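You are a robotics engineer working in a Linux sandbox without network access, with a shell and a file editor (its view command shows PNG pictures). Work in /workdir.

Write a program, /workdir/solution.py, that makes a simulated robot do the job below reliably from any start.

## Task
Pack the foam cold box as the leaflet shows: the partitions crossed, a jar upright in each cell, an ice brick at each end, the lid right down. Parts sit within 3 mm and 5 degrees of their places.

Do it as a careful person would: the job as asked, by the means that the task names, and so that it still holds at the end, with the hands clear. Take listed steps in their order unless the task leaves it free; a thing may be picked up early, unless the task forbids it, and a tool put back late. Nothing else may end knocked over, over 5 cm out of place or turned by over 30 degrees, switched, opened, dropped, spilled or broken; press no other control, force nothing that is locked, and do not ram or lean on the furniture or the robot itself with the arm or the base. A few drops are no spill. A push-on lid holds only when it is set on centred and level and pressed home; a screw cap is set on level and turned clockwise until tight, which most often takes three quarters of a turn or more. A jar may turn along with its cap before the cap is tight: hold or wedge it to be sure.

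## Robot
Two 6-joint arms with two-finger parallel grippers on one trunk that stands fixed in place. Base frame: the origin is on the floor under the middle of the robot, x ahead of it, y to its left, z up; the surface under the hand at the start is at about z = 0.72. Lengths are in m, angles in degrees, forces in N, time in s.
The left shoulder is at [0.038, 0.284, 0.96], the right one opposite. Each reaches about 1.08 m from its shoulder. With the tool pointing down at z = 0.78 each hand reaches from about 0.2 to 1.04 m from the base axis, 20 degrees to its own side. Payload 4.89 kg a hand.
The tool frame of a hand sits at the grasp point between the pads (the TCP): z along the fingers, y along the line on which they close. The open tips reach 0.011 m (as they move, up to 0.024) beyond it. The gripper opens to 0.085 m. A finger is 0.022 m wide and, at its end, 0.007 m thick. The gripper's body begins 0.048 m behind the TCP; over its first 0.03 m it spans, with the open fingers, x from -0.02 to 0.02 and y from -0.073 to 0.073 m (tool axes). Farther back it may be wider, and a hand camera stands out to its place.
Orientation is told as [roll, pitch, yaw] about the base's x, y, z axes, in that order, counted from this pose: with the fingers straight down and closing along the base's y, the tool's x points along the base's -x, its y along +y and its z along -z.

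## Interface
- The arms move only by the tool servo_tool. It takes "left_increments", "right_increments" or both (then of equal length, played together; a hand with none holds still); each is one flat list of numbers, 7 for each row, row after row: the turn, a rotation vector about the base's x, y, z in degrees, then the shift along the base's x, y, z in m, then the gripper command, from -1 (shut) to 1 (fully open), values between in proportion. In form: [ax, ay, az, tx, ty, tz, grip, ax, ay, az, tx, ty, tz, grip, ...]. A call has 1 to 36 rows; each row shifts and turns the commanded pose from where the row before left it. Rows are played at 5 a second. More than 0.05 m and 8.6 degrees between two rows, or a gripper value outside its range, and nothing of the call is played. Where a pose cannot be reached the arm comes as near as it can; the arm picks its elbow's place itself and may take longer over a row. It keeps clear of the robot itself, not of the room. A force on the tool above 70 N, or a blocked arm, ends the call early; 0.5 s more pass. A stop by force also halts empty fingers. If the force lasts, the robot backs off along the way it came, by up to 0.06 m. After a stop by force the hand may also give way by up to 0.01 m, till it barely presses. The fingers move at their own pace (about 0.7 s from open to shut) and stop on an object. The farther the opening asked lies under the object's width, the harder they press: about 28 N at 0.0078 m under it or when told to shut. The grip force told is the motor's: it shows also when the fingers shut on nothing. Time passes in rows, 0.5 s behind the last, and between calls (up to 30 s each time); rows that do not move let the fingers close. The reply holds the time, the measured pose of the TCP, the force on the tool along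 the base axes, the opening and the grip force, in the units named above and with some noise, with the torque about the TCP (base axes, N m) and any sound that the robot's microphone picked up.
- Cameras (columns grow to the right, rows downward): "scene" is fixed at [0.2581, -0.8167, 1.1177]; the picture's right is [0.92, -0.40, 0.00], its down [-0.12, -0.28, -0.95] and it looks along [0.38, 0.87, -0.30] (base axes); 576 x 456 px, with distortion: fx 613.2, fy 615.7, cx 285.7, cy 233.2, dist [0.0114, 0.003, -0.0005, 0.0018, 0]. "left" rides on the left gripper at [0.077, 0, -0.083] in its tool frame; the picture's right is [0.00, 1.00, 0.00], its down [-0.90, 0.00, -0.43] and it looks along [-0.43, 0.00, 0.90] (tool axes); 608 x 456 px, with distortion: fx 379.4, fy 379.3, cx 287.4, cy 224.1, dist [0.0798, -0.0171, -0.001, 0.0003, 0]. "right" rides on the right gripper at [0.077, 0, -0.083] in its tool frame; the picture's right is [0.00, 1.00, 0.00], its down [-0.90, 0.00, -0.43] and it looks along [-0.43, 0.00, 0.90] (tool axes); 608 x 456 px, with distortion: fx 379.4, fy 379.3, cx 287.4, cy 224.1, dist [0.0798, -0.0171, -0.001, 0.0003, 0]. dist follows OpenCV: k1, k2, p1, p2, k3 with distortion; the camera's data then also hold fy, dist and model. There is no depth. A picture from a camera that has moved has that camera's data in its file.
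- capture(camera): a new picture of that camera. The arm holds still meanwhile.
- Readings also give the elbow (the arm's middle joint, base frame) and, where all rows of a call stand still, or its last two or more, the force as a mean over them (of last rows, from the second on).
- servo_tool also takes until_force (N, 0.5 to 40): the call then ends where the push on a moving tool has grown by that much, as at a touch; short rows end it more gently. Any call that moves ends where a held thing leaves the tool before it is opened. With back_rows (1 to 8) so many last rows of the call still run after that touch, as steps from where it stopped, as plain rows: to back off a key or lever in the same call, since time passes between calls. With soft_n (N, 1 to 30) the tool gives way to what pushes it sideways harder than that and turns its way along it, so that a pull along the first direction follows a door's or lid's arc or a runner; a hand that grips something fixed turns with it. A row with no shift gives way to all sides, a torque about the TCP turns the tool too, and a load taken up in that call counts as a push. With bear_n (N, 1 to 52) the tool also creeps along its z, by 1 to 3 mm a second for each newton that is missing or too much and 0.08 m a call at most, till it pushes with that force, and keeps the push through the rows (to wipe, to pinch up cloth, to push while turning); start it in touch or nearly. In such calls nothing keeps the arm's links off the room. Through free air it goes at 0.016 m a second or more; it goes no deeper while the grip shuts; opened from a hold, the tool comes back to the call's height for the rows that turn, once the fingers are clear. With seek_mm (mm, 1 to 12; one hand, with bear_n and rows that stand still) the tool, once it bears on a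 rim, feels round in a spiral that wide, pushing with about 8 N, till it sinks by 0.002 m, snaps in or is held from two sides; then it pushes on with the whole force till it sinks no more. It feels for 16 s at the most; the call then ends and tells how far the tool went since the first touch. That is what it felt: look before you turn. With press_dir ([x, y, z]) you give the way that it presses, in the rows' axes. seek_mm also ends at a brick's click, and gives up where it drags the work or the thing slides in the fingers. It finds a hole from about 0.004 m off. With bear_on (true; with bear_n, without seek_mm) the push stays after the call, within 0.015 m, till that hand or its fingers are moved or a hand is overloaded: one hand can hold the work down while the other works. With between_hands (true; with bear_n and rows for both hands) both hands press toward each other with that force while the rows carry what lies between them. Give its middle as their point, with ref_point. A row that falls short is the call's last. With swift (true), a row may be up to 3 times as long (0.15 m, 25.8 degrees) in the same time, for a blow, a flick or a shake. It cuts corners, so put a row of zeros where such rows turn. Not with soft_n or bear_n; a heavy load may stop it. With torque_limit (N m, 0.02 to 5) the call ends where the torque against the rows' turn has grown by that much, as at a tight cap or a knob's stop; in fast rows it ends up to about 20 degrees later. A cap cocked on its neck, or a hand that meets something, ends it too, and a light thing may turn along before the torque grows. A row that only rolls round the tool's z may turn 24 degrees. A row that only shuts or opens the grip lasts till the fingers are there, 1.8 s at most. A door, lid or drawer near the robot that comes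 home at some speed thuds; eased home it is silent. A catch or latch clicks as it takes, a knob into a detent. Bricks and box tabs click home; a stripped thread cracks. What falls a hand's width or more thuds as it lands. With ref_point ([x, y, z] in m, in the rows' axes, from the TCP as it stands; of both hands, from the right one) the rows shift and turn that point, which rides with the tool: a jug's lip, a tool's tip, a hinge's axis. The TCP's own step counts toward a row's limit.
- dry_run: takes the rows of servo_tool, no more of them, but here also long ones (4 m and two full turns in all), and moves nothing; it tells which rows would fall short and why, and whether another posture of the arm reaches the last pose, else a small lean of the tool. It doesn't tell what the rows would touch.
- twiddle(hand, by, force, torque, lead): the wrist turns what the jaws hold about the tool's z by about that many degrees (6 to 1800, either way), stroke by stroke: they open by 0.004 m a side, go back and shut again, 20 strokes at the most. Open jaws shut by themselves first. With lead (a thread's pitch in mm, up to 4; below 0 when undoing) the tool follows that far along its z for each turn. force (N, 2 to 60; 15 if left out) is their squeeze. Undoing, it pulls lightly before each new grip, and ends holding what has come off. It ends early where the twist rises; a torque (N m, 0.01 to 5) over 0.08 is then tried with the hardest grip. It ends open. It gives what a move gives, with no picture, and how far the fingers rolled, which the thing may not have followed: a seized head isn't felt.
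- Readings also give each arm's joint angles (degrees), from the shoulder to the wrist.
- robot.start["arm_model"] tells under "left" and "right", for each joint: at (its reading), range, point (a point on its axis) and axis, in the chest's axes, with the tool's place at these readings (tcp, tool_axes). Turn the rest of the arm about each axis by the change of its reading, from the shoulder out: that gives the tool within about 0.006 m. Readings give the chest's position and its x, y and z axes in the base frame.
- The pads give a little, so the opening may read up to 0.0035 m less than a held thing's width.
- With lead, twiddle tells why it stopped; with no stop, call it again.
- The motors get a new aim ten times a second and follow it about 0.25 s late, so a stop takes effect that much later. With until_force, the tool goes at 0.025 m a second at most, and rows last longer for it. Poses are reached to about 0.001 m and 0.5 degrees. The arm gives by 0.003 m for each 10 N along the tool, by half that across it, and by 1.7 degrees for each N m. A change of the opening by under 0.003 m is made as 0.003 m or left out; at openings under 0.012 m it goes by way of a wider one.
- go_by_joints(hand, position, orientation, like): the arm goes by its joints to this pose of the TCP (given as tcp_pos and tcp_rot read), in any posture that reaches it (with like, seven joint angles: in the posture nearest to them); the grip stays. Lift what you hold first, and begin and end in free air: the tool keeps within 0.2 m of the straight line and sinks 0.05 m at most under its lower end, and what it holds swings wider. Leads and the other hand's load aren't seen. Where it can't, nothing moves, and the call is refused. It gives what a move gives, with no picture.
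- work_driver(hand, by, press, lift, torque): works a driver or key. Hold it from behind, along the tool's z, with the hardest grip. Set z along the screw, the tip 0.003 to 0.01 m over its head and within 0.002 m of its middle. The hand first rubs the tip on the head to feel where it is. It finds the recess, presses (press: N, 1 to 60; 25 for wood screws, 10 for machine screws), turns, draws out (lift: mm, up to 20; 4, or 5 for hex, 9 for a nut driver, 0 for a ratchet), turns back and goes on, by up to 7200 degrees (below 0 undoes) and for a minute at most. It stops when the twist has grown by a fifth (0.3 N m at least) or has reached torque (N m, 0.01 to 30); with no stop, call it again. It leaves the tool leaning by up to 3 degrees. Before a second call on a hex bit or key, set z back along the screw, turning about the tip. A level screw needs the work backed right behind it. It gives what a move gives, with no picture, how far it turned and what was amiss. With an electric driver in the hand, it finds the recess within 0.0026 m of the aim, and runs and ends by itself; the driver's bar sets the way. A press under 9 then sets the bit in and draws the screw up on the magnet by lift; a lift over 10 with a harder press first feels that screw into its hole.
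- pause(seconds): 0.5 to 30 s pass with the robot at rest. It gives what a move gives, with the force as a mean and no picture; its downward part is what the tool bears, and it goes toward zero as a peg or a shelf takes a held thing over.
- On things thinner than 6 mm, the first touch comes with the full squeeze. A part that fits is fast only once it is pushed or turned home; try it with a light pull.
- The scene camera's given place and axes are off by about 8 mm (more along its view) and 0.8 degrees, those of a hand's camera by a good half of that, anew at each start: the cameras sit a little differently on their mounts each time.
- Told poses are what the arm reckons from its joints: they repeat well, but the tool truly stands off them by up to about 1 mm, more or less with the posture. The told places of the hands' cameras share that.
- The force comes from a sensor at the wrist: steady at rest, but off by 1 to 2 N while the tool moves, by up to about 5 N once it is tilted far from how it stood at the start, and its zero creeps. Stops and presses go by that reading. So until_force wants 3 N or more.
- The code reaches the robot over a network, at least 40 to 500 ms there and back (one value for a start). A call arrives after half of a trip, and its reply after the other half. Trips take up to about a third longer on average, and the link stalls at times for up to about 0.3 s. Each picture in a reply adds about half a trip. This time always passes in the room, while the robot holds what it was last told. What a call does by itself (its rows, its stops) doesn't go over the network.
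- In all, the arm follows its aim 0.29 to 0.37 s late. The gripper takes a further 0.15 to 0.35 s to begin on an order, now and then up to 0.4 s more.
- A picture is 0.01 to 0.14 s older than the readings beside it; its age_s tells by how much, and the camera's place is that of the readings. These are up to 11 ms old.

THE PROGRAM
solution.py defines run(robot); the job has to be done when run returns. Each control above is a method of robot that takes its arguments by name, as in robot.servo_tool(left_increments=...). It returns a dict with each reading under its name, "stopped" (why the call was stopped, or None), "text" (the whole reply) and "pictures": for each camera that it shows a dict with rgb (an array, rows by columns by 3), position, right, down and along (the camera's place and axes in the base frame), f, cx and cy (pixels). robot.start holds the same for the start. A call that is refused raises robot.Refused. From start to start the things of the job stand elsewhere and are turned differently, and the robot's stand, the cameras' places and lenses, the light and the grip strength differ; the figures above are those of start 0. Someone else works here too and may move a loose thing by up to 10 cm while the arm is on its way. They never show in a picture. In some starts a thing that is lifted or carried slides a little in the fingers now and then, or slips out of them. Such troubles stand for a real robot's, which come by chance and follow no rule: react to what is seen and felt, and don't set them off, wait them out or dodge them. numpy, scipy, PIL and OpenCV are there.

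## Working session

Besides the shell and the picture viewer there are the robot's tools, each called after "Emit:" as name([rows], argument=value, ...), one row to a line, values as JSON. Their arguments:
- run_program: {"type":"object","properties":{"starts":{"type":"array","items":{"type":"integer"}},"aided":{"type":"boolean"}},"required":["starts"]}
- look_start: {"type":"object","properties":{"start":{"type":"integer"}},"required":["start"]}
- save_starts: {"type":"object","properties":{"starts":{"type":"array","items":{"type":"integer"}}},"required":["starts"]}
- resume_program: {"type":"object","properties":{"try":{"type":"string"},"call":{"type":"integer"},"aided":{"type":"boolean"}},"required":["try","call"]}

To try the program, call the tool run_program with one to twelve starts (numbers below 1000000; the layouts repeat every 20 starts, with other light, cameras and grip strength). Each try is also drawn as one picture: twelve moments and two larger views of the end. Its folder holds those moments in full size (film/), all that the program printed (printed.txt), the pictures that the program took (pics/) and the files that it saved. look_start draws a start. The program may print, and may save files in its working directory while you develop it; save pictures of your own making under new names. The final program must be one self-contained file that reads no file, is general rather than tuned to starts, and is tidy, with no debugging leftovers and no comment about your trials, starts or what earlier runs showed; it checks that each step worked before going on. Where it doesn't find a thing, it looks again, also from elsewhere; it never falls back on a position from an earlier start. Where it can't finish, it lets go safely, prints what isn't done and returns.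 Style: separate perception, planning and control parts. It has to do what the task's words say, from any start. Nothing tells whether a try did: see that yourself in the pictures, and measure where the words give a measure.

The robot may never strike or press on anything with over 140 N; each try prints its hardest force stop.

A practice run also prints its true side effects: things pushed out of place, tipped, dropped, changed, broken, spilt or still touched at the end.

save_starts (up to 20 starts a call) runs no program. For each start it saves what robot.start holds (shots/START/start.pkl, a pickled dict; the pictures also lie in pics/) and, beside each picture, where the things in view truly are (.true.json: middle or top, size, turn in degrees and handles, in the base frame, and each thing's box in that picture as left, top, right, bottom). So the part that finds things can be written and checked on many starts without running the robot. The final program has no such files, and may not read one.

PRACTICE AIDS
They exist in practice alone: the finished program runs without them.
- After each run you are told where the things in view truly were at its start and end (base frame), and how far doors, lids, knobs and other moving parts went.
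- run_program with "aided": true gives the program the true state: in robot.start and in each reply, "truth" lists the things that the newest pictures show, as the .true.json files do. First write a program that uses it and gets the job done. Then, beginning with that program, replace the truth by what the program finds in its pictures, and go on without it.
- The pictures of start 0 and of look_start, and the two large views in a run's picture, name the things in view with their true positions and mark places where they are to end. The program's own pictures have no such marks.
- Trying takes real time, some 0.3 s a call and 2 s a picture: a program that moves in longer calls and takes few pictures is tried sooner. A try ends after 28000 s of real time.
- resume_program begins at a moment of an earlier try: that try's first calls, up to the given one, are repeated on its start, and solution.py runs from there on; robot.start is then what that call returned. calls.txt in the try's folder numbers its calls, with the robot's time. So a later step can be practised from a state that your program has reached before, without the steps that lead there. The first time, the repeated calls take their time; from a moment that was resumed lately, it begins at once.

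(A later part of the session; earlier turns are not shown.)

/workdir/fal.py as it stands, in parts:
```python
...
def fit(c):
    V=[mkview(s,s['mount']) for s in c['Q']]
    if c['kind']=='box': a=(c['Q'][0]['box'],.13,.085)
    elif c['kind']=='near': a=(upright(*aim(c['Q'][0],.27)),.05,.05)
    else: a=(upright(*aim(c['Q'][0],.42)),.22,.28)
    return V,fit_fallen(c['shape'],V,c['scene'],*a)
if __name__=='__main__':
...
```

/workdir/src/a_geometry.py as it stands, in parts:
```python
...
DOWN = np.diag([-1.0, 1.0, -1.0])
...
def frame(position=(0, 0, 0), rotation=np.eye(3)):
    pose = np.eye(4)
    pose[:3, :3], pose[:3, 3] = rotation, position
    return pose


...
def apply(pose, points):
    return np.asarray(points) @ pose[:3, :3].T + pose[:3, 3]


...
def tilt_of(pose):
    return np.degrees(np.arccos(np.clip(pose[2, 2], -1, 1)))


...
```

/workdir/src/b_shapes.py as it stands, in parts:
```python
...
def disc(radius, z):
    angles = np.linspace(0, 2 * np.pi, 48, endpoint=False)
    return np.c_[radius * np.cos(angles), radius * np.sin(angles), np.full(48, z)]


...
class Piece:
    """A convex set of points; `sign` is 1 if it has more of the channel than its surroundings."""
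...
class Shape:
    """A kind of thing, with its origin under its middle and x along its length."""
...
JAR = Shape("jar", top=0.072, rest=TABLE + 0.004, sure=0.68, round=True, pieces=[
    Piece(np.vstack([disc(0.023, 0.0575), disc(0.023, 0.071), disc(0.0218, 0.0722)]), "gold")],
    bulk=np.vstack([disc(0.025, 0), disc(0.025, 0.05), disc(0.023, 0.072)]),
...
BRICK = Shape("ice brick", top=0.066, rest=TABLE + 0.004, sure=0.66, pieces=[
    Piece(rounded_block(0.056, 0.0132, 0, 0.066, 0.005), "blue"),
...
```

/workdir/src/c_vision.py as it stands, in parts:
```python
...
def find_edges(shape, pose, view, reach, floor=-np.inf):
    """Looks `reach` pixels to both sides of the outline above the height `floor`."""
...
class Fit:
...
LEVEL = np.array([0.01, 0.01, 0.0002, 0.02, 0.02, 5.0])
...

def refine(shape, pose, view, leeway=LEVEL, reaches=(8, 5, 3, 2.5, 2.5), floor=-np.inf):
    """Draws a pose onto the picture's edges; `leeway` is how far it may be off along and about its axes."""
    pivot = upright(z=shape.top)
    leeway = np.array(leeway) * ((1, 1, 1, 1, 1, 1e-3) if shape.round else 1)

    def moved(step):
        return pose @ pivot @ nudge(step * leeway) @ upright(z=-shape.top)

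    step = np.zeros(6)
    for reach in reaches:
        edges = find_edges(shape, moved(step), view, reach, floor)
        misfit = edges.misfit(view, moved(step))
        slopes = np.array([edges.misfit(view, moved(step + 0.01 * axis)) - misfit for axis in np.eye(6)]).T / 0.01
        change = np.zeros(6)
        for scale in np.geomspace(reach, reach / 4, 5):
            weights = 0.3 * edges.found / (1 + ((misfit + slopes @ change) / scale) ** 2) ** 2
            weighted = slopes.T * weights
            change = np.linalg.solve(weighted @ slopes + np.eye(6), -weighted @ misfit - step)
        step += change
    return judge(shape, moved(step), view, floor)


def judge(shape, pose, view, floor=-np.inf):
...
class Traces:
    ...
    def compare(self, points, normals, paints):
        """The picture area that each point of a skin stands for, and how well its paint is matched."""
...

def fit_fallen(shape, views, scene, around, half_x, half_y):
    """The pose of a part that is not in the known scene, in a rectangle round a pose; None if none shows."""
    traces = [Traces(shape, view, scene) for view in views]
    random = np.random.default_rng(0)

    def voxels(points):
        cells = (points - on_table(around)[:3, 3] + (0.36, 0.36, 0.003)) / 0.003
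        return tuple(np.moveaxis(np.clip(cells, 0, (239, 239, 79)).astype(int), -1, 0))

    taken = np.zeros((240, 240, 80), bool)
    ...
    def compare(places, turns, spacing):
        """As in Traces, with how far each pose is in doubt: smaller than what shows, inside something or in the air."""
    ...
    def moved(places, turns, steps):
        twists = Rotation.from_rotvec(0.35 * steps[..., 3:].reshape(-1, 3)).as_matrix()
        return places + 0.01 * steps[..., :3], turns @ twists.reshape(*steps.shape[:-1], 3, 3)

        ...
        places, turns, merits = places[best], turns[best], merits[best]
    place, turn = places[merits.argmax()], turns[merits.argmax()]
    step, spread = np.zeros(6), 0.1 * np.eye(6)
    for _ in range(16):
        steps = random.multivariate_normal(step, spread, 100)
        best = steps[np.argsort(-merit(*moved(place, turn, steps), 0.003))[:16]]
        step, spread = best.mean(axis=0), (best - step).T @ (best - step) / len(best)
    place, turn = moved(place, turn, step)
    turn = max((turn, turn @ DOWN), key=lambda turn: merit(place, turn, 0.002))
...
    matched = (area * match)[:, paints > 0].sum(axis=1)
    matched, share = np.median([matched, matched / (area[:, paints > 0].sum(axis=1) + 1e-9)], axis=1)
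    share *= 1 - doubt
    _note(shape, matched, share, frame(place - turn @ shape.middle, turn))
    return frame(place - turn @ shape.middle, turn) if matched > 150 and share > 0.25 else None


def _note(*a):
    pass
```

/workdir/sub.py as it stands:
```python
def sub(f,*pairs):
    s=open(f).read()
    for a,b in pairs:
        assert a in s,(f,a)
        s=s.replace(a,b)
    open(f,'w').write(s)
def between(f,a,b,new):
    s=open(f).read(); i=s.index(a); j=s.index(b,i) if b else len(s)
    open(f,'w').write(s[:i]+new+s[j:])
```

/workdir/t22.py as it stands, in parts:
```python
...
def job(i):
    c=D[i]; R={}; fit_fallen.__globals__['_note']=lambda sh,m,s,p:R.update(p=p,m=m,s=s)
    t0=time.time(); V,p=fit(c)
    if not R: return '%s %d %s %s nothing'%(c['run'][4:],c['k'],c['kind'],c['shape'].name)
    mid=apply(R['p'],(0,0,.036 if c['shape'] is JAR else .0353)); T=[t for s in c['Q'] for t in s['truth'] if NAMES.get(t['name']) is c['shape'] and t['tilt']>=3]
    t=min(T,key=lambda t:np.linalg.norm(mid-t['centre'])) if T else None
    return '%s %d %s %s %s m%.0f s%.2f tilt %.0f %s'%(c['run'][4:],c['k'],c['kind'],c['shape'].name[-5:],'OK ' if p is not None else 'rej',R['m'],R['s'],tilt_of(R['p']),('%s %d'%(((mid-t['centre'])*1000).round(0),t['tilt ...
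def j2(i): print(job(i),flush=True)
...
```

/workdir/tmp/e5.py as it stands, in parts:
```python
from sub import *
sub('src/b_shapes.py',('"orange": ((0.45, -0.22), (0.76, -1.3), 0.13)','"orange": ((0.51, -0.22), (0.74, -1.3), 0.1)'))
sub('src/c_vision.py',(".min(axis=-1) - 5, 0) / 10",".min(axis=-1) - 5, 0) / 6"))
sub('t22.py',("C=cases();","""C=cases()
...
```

```bash
cd /workdir && cat > tmp/e6.py <<'E'
from sub import *
sub('src/c_vision.py',
("""def refine(shape, pose, view, leeway=LEVEL, reaches=(8, 5, 3, 2.5, 2.5), floor=-np.inf):
    \"\"\"Draws a pose onto the picture's edges; `leeway` is how far it may be off along and about its axes.\"\"\"
""","""def refine(shape, pose, view, leeway=LEVEL, reaches=(8, 5, 3, 2.5, 2.5), floor=-np.inf, more_views=()):
    \"\"\"Draws a pose onto the picture's edges; `leeway` is how far it may be off along and about its axes.\"\"\"
"""),
("""        edges = find_edges(shape, moved(step), view, reach, floor)
        misfit = edges.misfit(view, moved(step))
        slopes = np.array([edges.misfit(view, moved(step + 0.01 * axis)) - misfit for axis in np.eye(6)]).T / 0.01
        change = np.zeros(6)
        for scale in np.geomspace(reach, reach / 4, 5):
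            weights = 0.3 * edges.found / (1 + ((misfit + slopes @ change) / scale) ** 2) ** 2
""","""        seen = [(find_edges(shape, moved(step), each, reach, floor), each) for each in (view, *more_views)]
        misfit, *others = (np.concatenate([edges.misfit(each, trial) for edges, each in seen])
                           for trial in map(moved, [step, *(step + 0.01 * np.eye(6))]))
        slopes = (others - misfit).T / 0.01
        found, change = np.concatenate([edges.found for edges, _ in seen]), np.zeros(6)
        for scale in np.geomspace(reach, reach / 4, 5):
            weights = 0.3 * found / (1 + ((misfit + slopes @ change) / scale) ** 2) ** 2
"""),
("def fit_fallen(shape, views, scene, around, half_x, half_y):\n    \"\"\"The pose of a part that is not in the known scene, in a rectangle round a pose; None if none shows.\"\"\"",
"def fit_fallen(shape, views, scene, around, half_x, half_y, loose):\n    \"\"\"The pose of a part that is not in the known scene, in a rectangle round a pose; None if none shows.\n\n    One that is `loose`, out of the box, has to show all of its colours.\n    \"\"\""),
)
between('src/c_vision.py',"    turn = max((turn, turn @ DOWN)","def _note",'''    area, match, paints, doubt = compare(place, turn, 0.004)
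    matched = np.array([(area * match)[:, paints == paint].sum(axis=1) for paint in set(paints) if paint])
    share = matched.sum(axis=0) / (area[:, paints > 0].sum(axis=1) + 1e-9) * (1 - doubt)
    pose = frame(place - turn @ shape.middle, turn)
    _note(shape, np.median(matched.sum(axis=0)), np.median(share), pose)
    if np.median(matched.sum(axis=0)) < 120 or np.median(share) < 0.25 or (loose and matched.sum(axis=1).min() < 0):
        return None
    return pose


def sharpen(shape, pose, views):
    """Draws a fallen part's pose onto the edges in several views, which also tell a brick's top from its foot."""
    def worth(pose):
        return sum(judge(outlined, pose, view).edges.found.sum() for view in views)

    outlined = FALLEN_JAR if shape is JAR else shape
    starts = [pose] if shape.round else [pose, pose @ frame((0, 0, shape.top), DOWN)]
    leeway = (0.003, 0.003, 0.003, 5, 5, 5)
    poses = [refine(outlined, start, views[0], leeway, (reach, 6, 4, 2.5, 2.5), more_views=views[1:]).pose
             for start in starts for reach in (6, 14)]
    return max(poses + starts, key=worth)


''')
sub('src/b_shapes.py',('BRICK = Shape("ice brick"','''FALLEN_JAR = replace(JAR, pieces=[
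    *JAR.pieces, Piece(np.vstack([disc(0.022, 0), disc(0.0245, 0.003), disc(0.025, 0.0135)]), "tan")])
BRICK = Shape("ice brick"'''))
sub('fal.py',("c['scene'],*a)","c['scene'],*a,c['kind']=='sweep' or (c['kind']=='near' and np.linalg.norm(a[0][:2,3]-c['Q'][0]['box'][:2,3])>.13))"))
sub('t22.py',("    return '%s %d %s %s %s m%.0f","""    ex=''
    if p is not None and t and c['kind']=='near':
        q=sharpen(c['shape'],p,V); ex=' => %s tilt %.0f %s'%(((apply(q,(0,0,.036 if c['shape'] is JAR else .0353))-t['centre'])*1000).round(1),tilt_of(q),[round(judge(FALLEN_JAR if c['shape'] is JAR else BRICK,q,v).support,2).item() for v in V]); pickle.dump(q,open('tmp/pose_%s_%d.pkl'%(c['run'],c['k']),'wb'))
    return '%s %d %s %s %s m%.0f"""),("if t else mid.round(2))","if t else mid.round(2))+ex"))
E
PYTHONPATH=. python3 tmp/e6.py; time OMP_NUM_THREADS=1 python3 t22.py 'near' | cut -c6-
```

```text
38 79 near jar OK  m1131 s0.54 tilt 93 [-0.  0. -0.] 90 => [-0.3 -0.3 -0.2] tilt 92 [0.52, 0.57, 0.78]
38 37 near jar OK  m1142 s0.54 tilt 59 [-0. -0. -0.] 59 => [ 0.1  0.2 -1.4] tilt 60 [0.67, 0.69, 0.66]
42 36 near jar nothing
42 89 near brick OK  m4440 s0.76 tilt 86 [-1.  0.  1.] 90 => [-0.3  0.1  1.1] tilt 89 [0.88, 0.74, 0.67]
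42 93 near brick OK  m2216 s0.75 tilt 97 [ 0. -1. -1.] 91 => [0.1 0.3 0. ] tilt 92 [0.88, 0.78, 0.9]
42 98 near brick OK  m2106 s0.76 tilt 89 [-0. -1.  1.] 90 => [ 0.2 -0.1  0.3] tilt 89 [0.93, 0.93, 0.8]
42 102 near brick OK  m4569 s0.77 tilt 87 [-0. -1.  0.] 91 => [ 0.1 -0.9  0.6] tilt 90 [0.88, 0.82, 0.78]
42 115 near brick OK  m4611 s0.73 tilt 92 [-1.  0. -2.] 87 => [ 0.  -0.5  0.1] tilt 88 [0.91, 0.86, 0.78]
42 108 near brick OK  m1919 s0.71 tilt 92 [ 0.  0. -1.] 90 => [0.4 0.1 0.5] tilt 90 [0.87, 0.88, 0.9]
42 129 near brick OK  m4597 s0.76 tilt 95 [ 0. -1. -0.] 90 => [ 0.4 -0.5  0.7] tilt 90 [0.9, 0.87, 0.84]
42 134 near brick OK  m2006 s0.69 tilt 93 [ 1.  4. 10.] 79 => [-0.2  0.2  1.1] tilt 80 [0.88, 0.97, 0.89]
42 150 near brick OK  m3285 s0.81 tilt 93 [ 0.  0. -1.] 91 => [ 0.2 -0.2 -0.2] tilt 90 [0.88, 0.82, 0.83]
42 146 near brick OK  m2135 s0.68 tilt 90 [-0.  1. -1.] 90 => [-0.4  0.4  0.5] tilt 91 [0.9, 0.85, 0.83]
42 155 near brick OK  m4342 s0.77 tilt 94 [ 0.  0. -0.] 90 => [0.2 0.6 0.1] tilt 90 [0.9, 0.92, 0.77]
42 159 near brick OK  m2064 s0.74 tilt 98 [-0.  0.  2.] 91 => [ 0.5 -0.6  0.1] tilt 91 [0.91, 0.86, 0.88]
42 164 near brick OK  m2774 s0.79 tilt 87 [ 1. -0.  3.] 90 => [ 0.4 -0.4  0.6] tilt 88 [0.86, 0.89, 0.78]
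43 98 near brick OK  m4161 s0.68 tilt 97 [-1. -0. -1.] 90 => [-0.5  0.2 -0. ] tilt 90 [0.92, 0.9, 0.77]
43 110 near brick OK  m2094 s0.71 tilt 83 [-1. -1.  2.] 90 => [-0.8 -0.8  1.3] tilt 86 [0.83, 0.85, 0.78]
43 129 near brick OK  m4584 s0.76 tilt 86 [-1. -1. -0.] 90 => [-0.5 -0.7  0.1] tilt 89 [0.83, 0.81, 0.93]
43 134 near brick OK  m1954 s0.75 tilt 97 [-0. -6.  4.] 90 => [ 0.7 -5.5  1.1] tilt 92 [0.85, 0.88, 0.76]
44 76 near brick OK  m4104 s0.77 tilt 166 [-1. -3. -8.] 18 => [ 0.1 -0.9 -0.8] tilt 18 [0.82, 0.94, 0.78]
45 63 near jar OK  m984 s0.40 tilt 53 [2. 0. 1.] 52 => [1.7 0.2 0.7] tilt 53 [0.51, 0.64, 0.64]
46 71 near jar nothing
45 70 near jar OK  m1497 s0.72 tilt 163 [-6. -7.  3.] 180 => [-5.  -5.4  3.3] tilt 162 [0.37, 0.45, 0.34]
46 74 near jar rej m650 s0.29 tilt 163 [ 447. -463.   27.] 90
46 89 near jar OK  m942 s0.47 tilt 93 [ 1. -0.  1.] 90 => [ 1.  -0.4  0.2] tilt 92 [0.62, 0.51, 0.73]
46 118 near jar OK  m1179 s0.50 tilt 93 [-1. -1.  0.] 90 => [-0.5 -1.3  0.4] tilt 92 [0.76, 0.47, 0.74]
46 141 near brick OK  m4679 s0.75 tilt 95 [-1. -1. -0.] 90 => [-0.8 -6.4  0.6] tilt 90 [0.91, 0.9, 0.81]
49 64 near brick OK  m4877 s0.79 tilt 88 [-0. -1.  2.] 90 => [-0.4 -0.4 -0. ] tilt 89 [0.78, 0.83, 0.85]
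51 43 near jar OK  m1381 s0.69 tilt 178 [ 0. -0. -7.] 180 => [ 1.4  0.2 -2.1] tilt 179 [0.57, 0.41, 0.49]
49 87 near brick OK  m4102 s0.75 tilt 86 [-0.  0. -1.] 90 => [-0.  -0.   0.1] tilt 89 [0.92, 0.91, 0.8]
51 55 near jar OK  m1352 s0.69 tilt 175 [ 2. -1.  2.] 180 => [0.5 0.6 0.8] tilt 176 [0.49, 0.46, 0.36]
53 67 near jar nothing
52 78 near brick OK  m2917 s0.51 tilt 91 [ 0. -1. -1.] 87 => [ 0.2 -0.8  0.2] tilt 88 [0.78, 0.9, 0.86]
53 70 near jar rej m421 s0.28 tilt 159 [ 323. -111.   21.] 102
53 91 near jar OK  m1167 s0.51 tilt 105 [-0. -1. -0.] 102 => [-0.1 -0.7 -0.2] tilt 104 [0.76, 0.73, 0.71]
real	2m18.925s
user	4m18.249s
sys	0m8.009s
```

```bash
cd /workdir && wc -l src/*.py && cat src/a_geometry.py src/b_shapes.py
```

```text
   74 src/a_geometry.py
  140 src/b_shapes.py
  484 src/c_vision.py
  242 src/d_plan.py
  190 src/e_control.py
  506 src/f_job.py
 1636 total
import copy
import functools
import itertools
from collections import Counter
from dataclasses import dataclass, field, replace

import cv2
import numpy as np
from scipy.optimize import least_squares
from scipy.spatial.transform import Rotation

# ============================================================================
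# Geometry: poses are 4 x 4 matrices, lengths are in m, angles in degrees.
# ============================================================================

TABLE = 0.72
DOWN = np.diag([-1.0, 1.0, -1.0])
CAMERA_PLACE = np.array([0.077, 0.0, -0.083])
FULL_OPENING = 0.085


def frame(position=(0, 0, 0), rotation=np.eye(3)):
    pose = np.eye(4)
    pose[:3, :3], pose[:3, 3] = rotation, position
    return pose


def upright(x=0.0, y=0.0, z=0.0, yaw=0.0):
    return frame((x, y, z), Rotation.from_euler("z", yaw, degrees=True).as_matrix())


def nudge(step):
    """Pose for a shift step[:3] and a rotation vector step[3:]."""
    return frame(step[:3], cv2.Rodrigues(np.radians(step[3:]))[0])


def apply(pose, points):
    return np.asarray(points) @ pose[:3, :3].T + pose[:3, 3]


def relative(origin, pose):
    return np.linalg.inv(origin) @ pose


def yaw_of(pose):
    return np.degrees(np.arctan2(pose[1, 0], pose[0, 0]))


def tilt_of(pose):
    return np.degrees(np.arccos(np.clip(pose[2, 2], -1, 1)))


def twist_of(tool):
    """A tool's yaw, apart from its lean."""
    *_, z, w = Rotation.from_matrix(tool[:3, :3] @ DOWN).as_quat(canonical=True)
    return np.degrees(2 * np.arctan2(z, w))


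def wrap(angle, about=0.0, period=180.0):
    return (angle - about + period / 2) % period - period / 2 + about


def apart(a, b):
    """Level distance between two poses."""
    return np.linalg.norm(a[:2, 3] - b[:2, 3])


def on_table(pose):
    return upright(*pose[:2, 3], TABLE, yaw_of(pose))


def tip_length(opening):
    """How far the finger tips reach beyond the TCP."""
    return np.interp(opening, [0.026, 0.048, 0.06, 0.085], [0.023, 0.022, 0.019, 0.011])


# ============================================================================
# Perception: things are known by the outlines of their convex pieces.
# ============================================================================

# Mixes of red, green and blue in which a colour stands out from what is round it.
HUES = {"tan": (1.0, -0.5, -0.5), "gold": (-0.6, 1.6, -1.0), "blue": (-1.0, 0.0, 1.0)}
# The least change per pixel that counts as an edge.
EDGE_SLOPE = {"light": 0.022, "tan": 0.012, "gold": 0.012, "blue": 0.016}
# Colours as the logarithms of red and of blue over green: the two ends of each one's range, and its width.
COLOURS = {"gold": ((0.18, -0.55), (0.28, -1.3), 0.12), "orange": ((0.51, -0.22), (0.74, -1.3), 0.115),
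           "blue": ((-0.46, 0.37), (-1.0, 0.55), 0.24)}
PAINTS = ["plain", *COLOURS]


def rectangle(half_x, half_y, z):
    return np.array([(x, y, z) for x in (-half_x, half_x) for y in (-half_y, half_y)])


def disc(radius, z):
    angles = np.linspace(0, 2 * np.pi, 48, endpoint=False)
    return np.c_[radius * np.cos(angles), radius * np.sin(angles), np.full(48, z)]


def rounded_block(half_x, half_y, bottom, top, radius):
    octant = np.array([step for step in itertools.product(range(5), repeat=3) if sum(step) == 4], float)
    octant *= radius / np.linalg.norm(octant, axis=1, keepdims=True)
    corner = np.array([half_x, half_y, (top - bottom) / 2]) - radius + octant
    corners = [corner * signs for signs in itertools.product((-1, 1), repeat=3)]
    return np.vstack(corners) + (0, 0, (top + bottom) / 2)


def card_corners(half):
    profile = [(half - 0.004, 0), (half, 0.004), (half, 0.046), (half - 0.004, 0.05)]
    return np.array([(side * x, y, z) for x, z in profile for side in (-1, 1) for y in (-0.0018, 0.0018)])


@dataclass(eq=False)
class Piece:
    """A convex set of points; `sign` is 1 if it has more of the channel than its surroundings."""
    points: np.ndarray
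    channel: str
    sign: int = 1


@dataclass
class Solid:
    """An upright block, or a cylinder if it has no half_y."""
    half_x: float
    half_y: float
    bottom: float
    top: float
    paint: str = "plain"
    x: float = 0.0
    y: float = 0.0

    def distance(self, points):
        """From its surface to the points; negative inside."""
        x, y, z = np.moveaxis(points - (self.x, self.y, (self.bottom + self.top) / 2), -1, 0)
        level = [np.abs(x) - self.half_x, np.abs(y) - self.half_y] if self.half_y else [np.hypot(x, y) - self.half_x]
        beyond = np.array(level + [np.abs(z) - (self.top - self.bottom) / 2])
        return np.linalg.norm(np.maximum(beyond, 0), axis=0) + np.minimum(beyond.max(axis=0), 0)


def distance_to(solids, points):
    return np.min([solid.distance(points) for solid in solids], axis=0)


def skin(solids, spacing, middle=0.0):
    """Evenly spread points of a body's surface, with their normals and the numbers of their paints."""
    extent = np.max([(abs(solid.x) + solid.half_x, abs(solid.y) + (solid.half_y or solid.half_x),
                      max(solid.top - middle, middle - solid.bottom)) for solid in solids], axis=0)
    axes = [np.arange(-count, count + 1) * spacing for count in np.ceil(extent / spacing)]
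    grid = np.stack(np.meshgrid(*axes), -1).reshape(-1, 3) + (0, 0, middle)
    points = grid[np.abs(distance_to(solids, grid) - 1e-6) < spacing / 2]
    normals = np.stack([distance_to(solids, points + step) - distance_to(solids, points - step)
                        for step in np.eye(3) * 1e-4], -1)
    normals /= np.linalg.norm(normals, axis=1, keepdims=True) + 1e-12
    points = points - normals * distance_to(solids, points)[:, None]
    paints = np.array([PAINTS.index(solid.paint) for solid in solids])
    return points, normals, paints[np.argmin([solid.distance(points) for solid in solids], axis=0)]


@dataclass(eq=False)
class Shape:
    """A kind of thing, with its origin under its middle and x along its length."""
    name: str
    pieces: list
    solids: list
    top: float              # height of its upper face
    rest: float             # where its foot is expected before it is packed
    sure: float             # support from which a fit counts as the thing
    round: bool = False
    rival: object = None    # another shape that this one's outline partly fits
    bulk: object = None     # points that span it, where the pieces don't

    @property
    def points(self):
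        return np.vstack([piece.points for piece in self.pieces]) if self.bulk is None else self.bulk

    @property
    def middle(self):
        return np.array([0, 0, self.top / 2])

    @functools.cache
    def skin(self, spacing):
        return skin(self.solids, spacing, self.top / 2)


BOX = Shape("box", top=0.07, rest=TABLE, sure=0.66, pieces=[
    Piece(rectangle(0.1067, 0.0618, 0.07), "light", -1),
    Piece(rectangle(0.1125, 0.0671, 0.07), "light"),
    Piece(rounded_block(0.1254, 0.0804, 0, 0.062, 0.009), "light"),
    *[Piece(rectangle(0.004, 0.0278, 0.0495) + (x, y, 0), "light") for x in (-0.072, 0.072) for y in (-0.0322, 0.0322)]],
    solids=[Solid(0.125, 0.08, 0, 0.014)] + [solid for side in (-1, 1) for solid in (
        Solid(0.009, 0.08, 0, 0.061, x=side * 0.116), Solid(0.003, 0.067, 0, 0.07, x=side * 0.11),
        Solid(0.125, 0.009, 0, 0.061, y=side * 0.071), Solid(0.112, 0.003, 0, 0.07, y=side * 0.065),
        Solid(0.004, 0.07, 0, 0.0495, x=side * 0.072))])
SHADED_BOX = replace(BOX, sure=0.54)     # as seen from close by, in the shadow of the hand
LID = Shape("lid", top=0.045, rest=TABLE + 0.009, sure=0.72, rival=BOX, pieces=[
    Piece(rounded_block(0.1251, 0.0801, 0, 0.045, 0.009), "light"),
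    Piece(rounded_block(0.0443, 0.0123, 0.054, 0.06, 0.003), "light")],
    solids=[Solid(0.125, 0.08, 0, 0.045), Solid(0.044, 0.012, 0, 0.06)])
LONG_CARD = Shape("long partition", top=0.05, rest=TABLE + 0.009, sure=0.74, pieces=[
    Piece(card_corners(0.0752), "tan")],
    solids=[Solid(0.075, 0.0018, 0, 0.05)])
SHORT_CARD = Shape("short partition", top=0.05, rest=TABLE + 0.009, sure=0.7, rival=LONG_CARD, pieces=[
    Piece(card_corners(0.0592), "tan")],
    solids=[Solid(0.059, 0.0018, 0, 0.05)])
JAR = Shape("jar", top=0.072, rest=TABLE + 0.004, sure=0.68, round=True, pieces=[
    Piece(np.vstack([disc(0.023, 0.0575), disc(0.023, 0.071), disc(0.0218, 0.0722)]), "gold")],
    bulk=np.vstack([disc(0.025, 0), disc(0.025, 0.05), disc(0.023, 0.072)]),
    solids=[Solid(0.02399, 0, 0, 0.071, "orange"), Solid(0.024, 0, 0.011, 0.041), Solid(0.024, 0, 0.0575, 0.072, "gold")])
FALLEN_JAR = replace(JAR, pieces=[
    *JAR.pieces, Piece(np.vstack([disc(0.022, 0), disc(0.0245, 0.003), disc(0.025, 0.0135)]), "tan")])
BRICK = Shape("ice brick", top=0.066, rest=TABLE + 0.004, sure=0.66, pieces=[
    Piece(rounded_block(0.056, 0.0132, 0, 0.066, 0.005), "blue"),
    Piece(np.vstack([disc(0.008, 0.066), disc(0.008, 0.0706)]), "blue", -1)],
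    solids=[Solid(0.0552, 0.0126, 0.0006, 0.0654, "blue"), Solid(0.008, 0, 0.05, 0.0706)])
```

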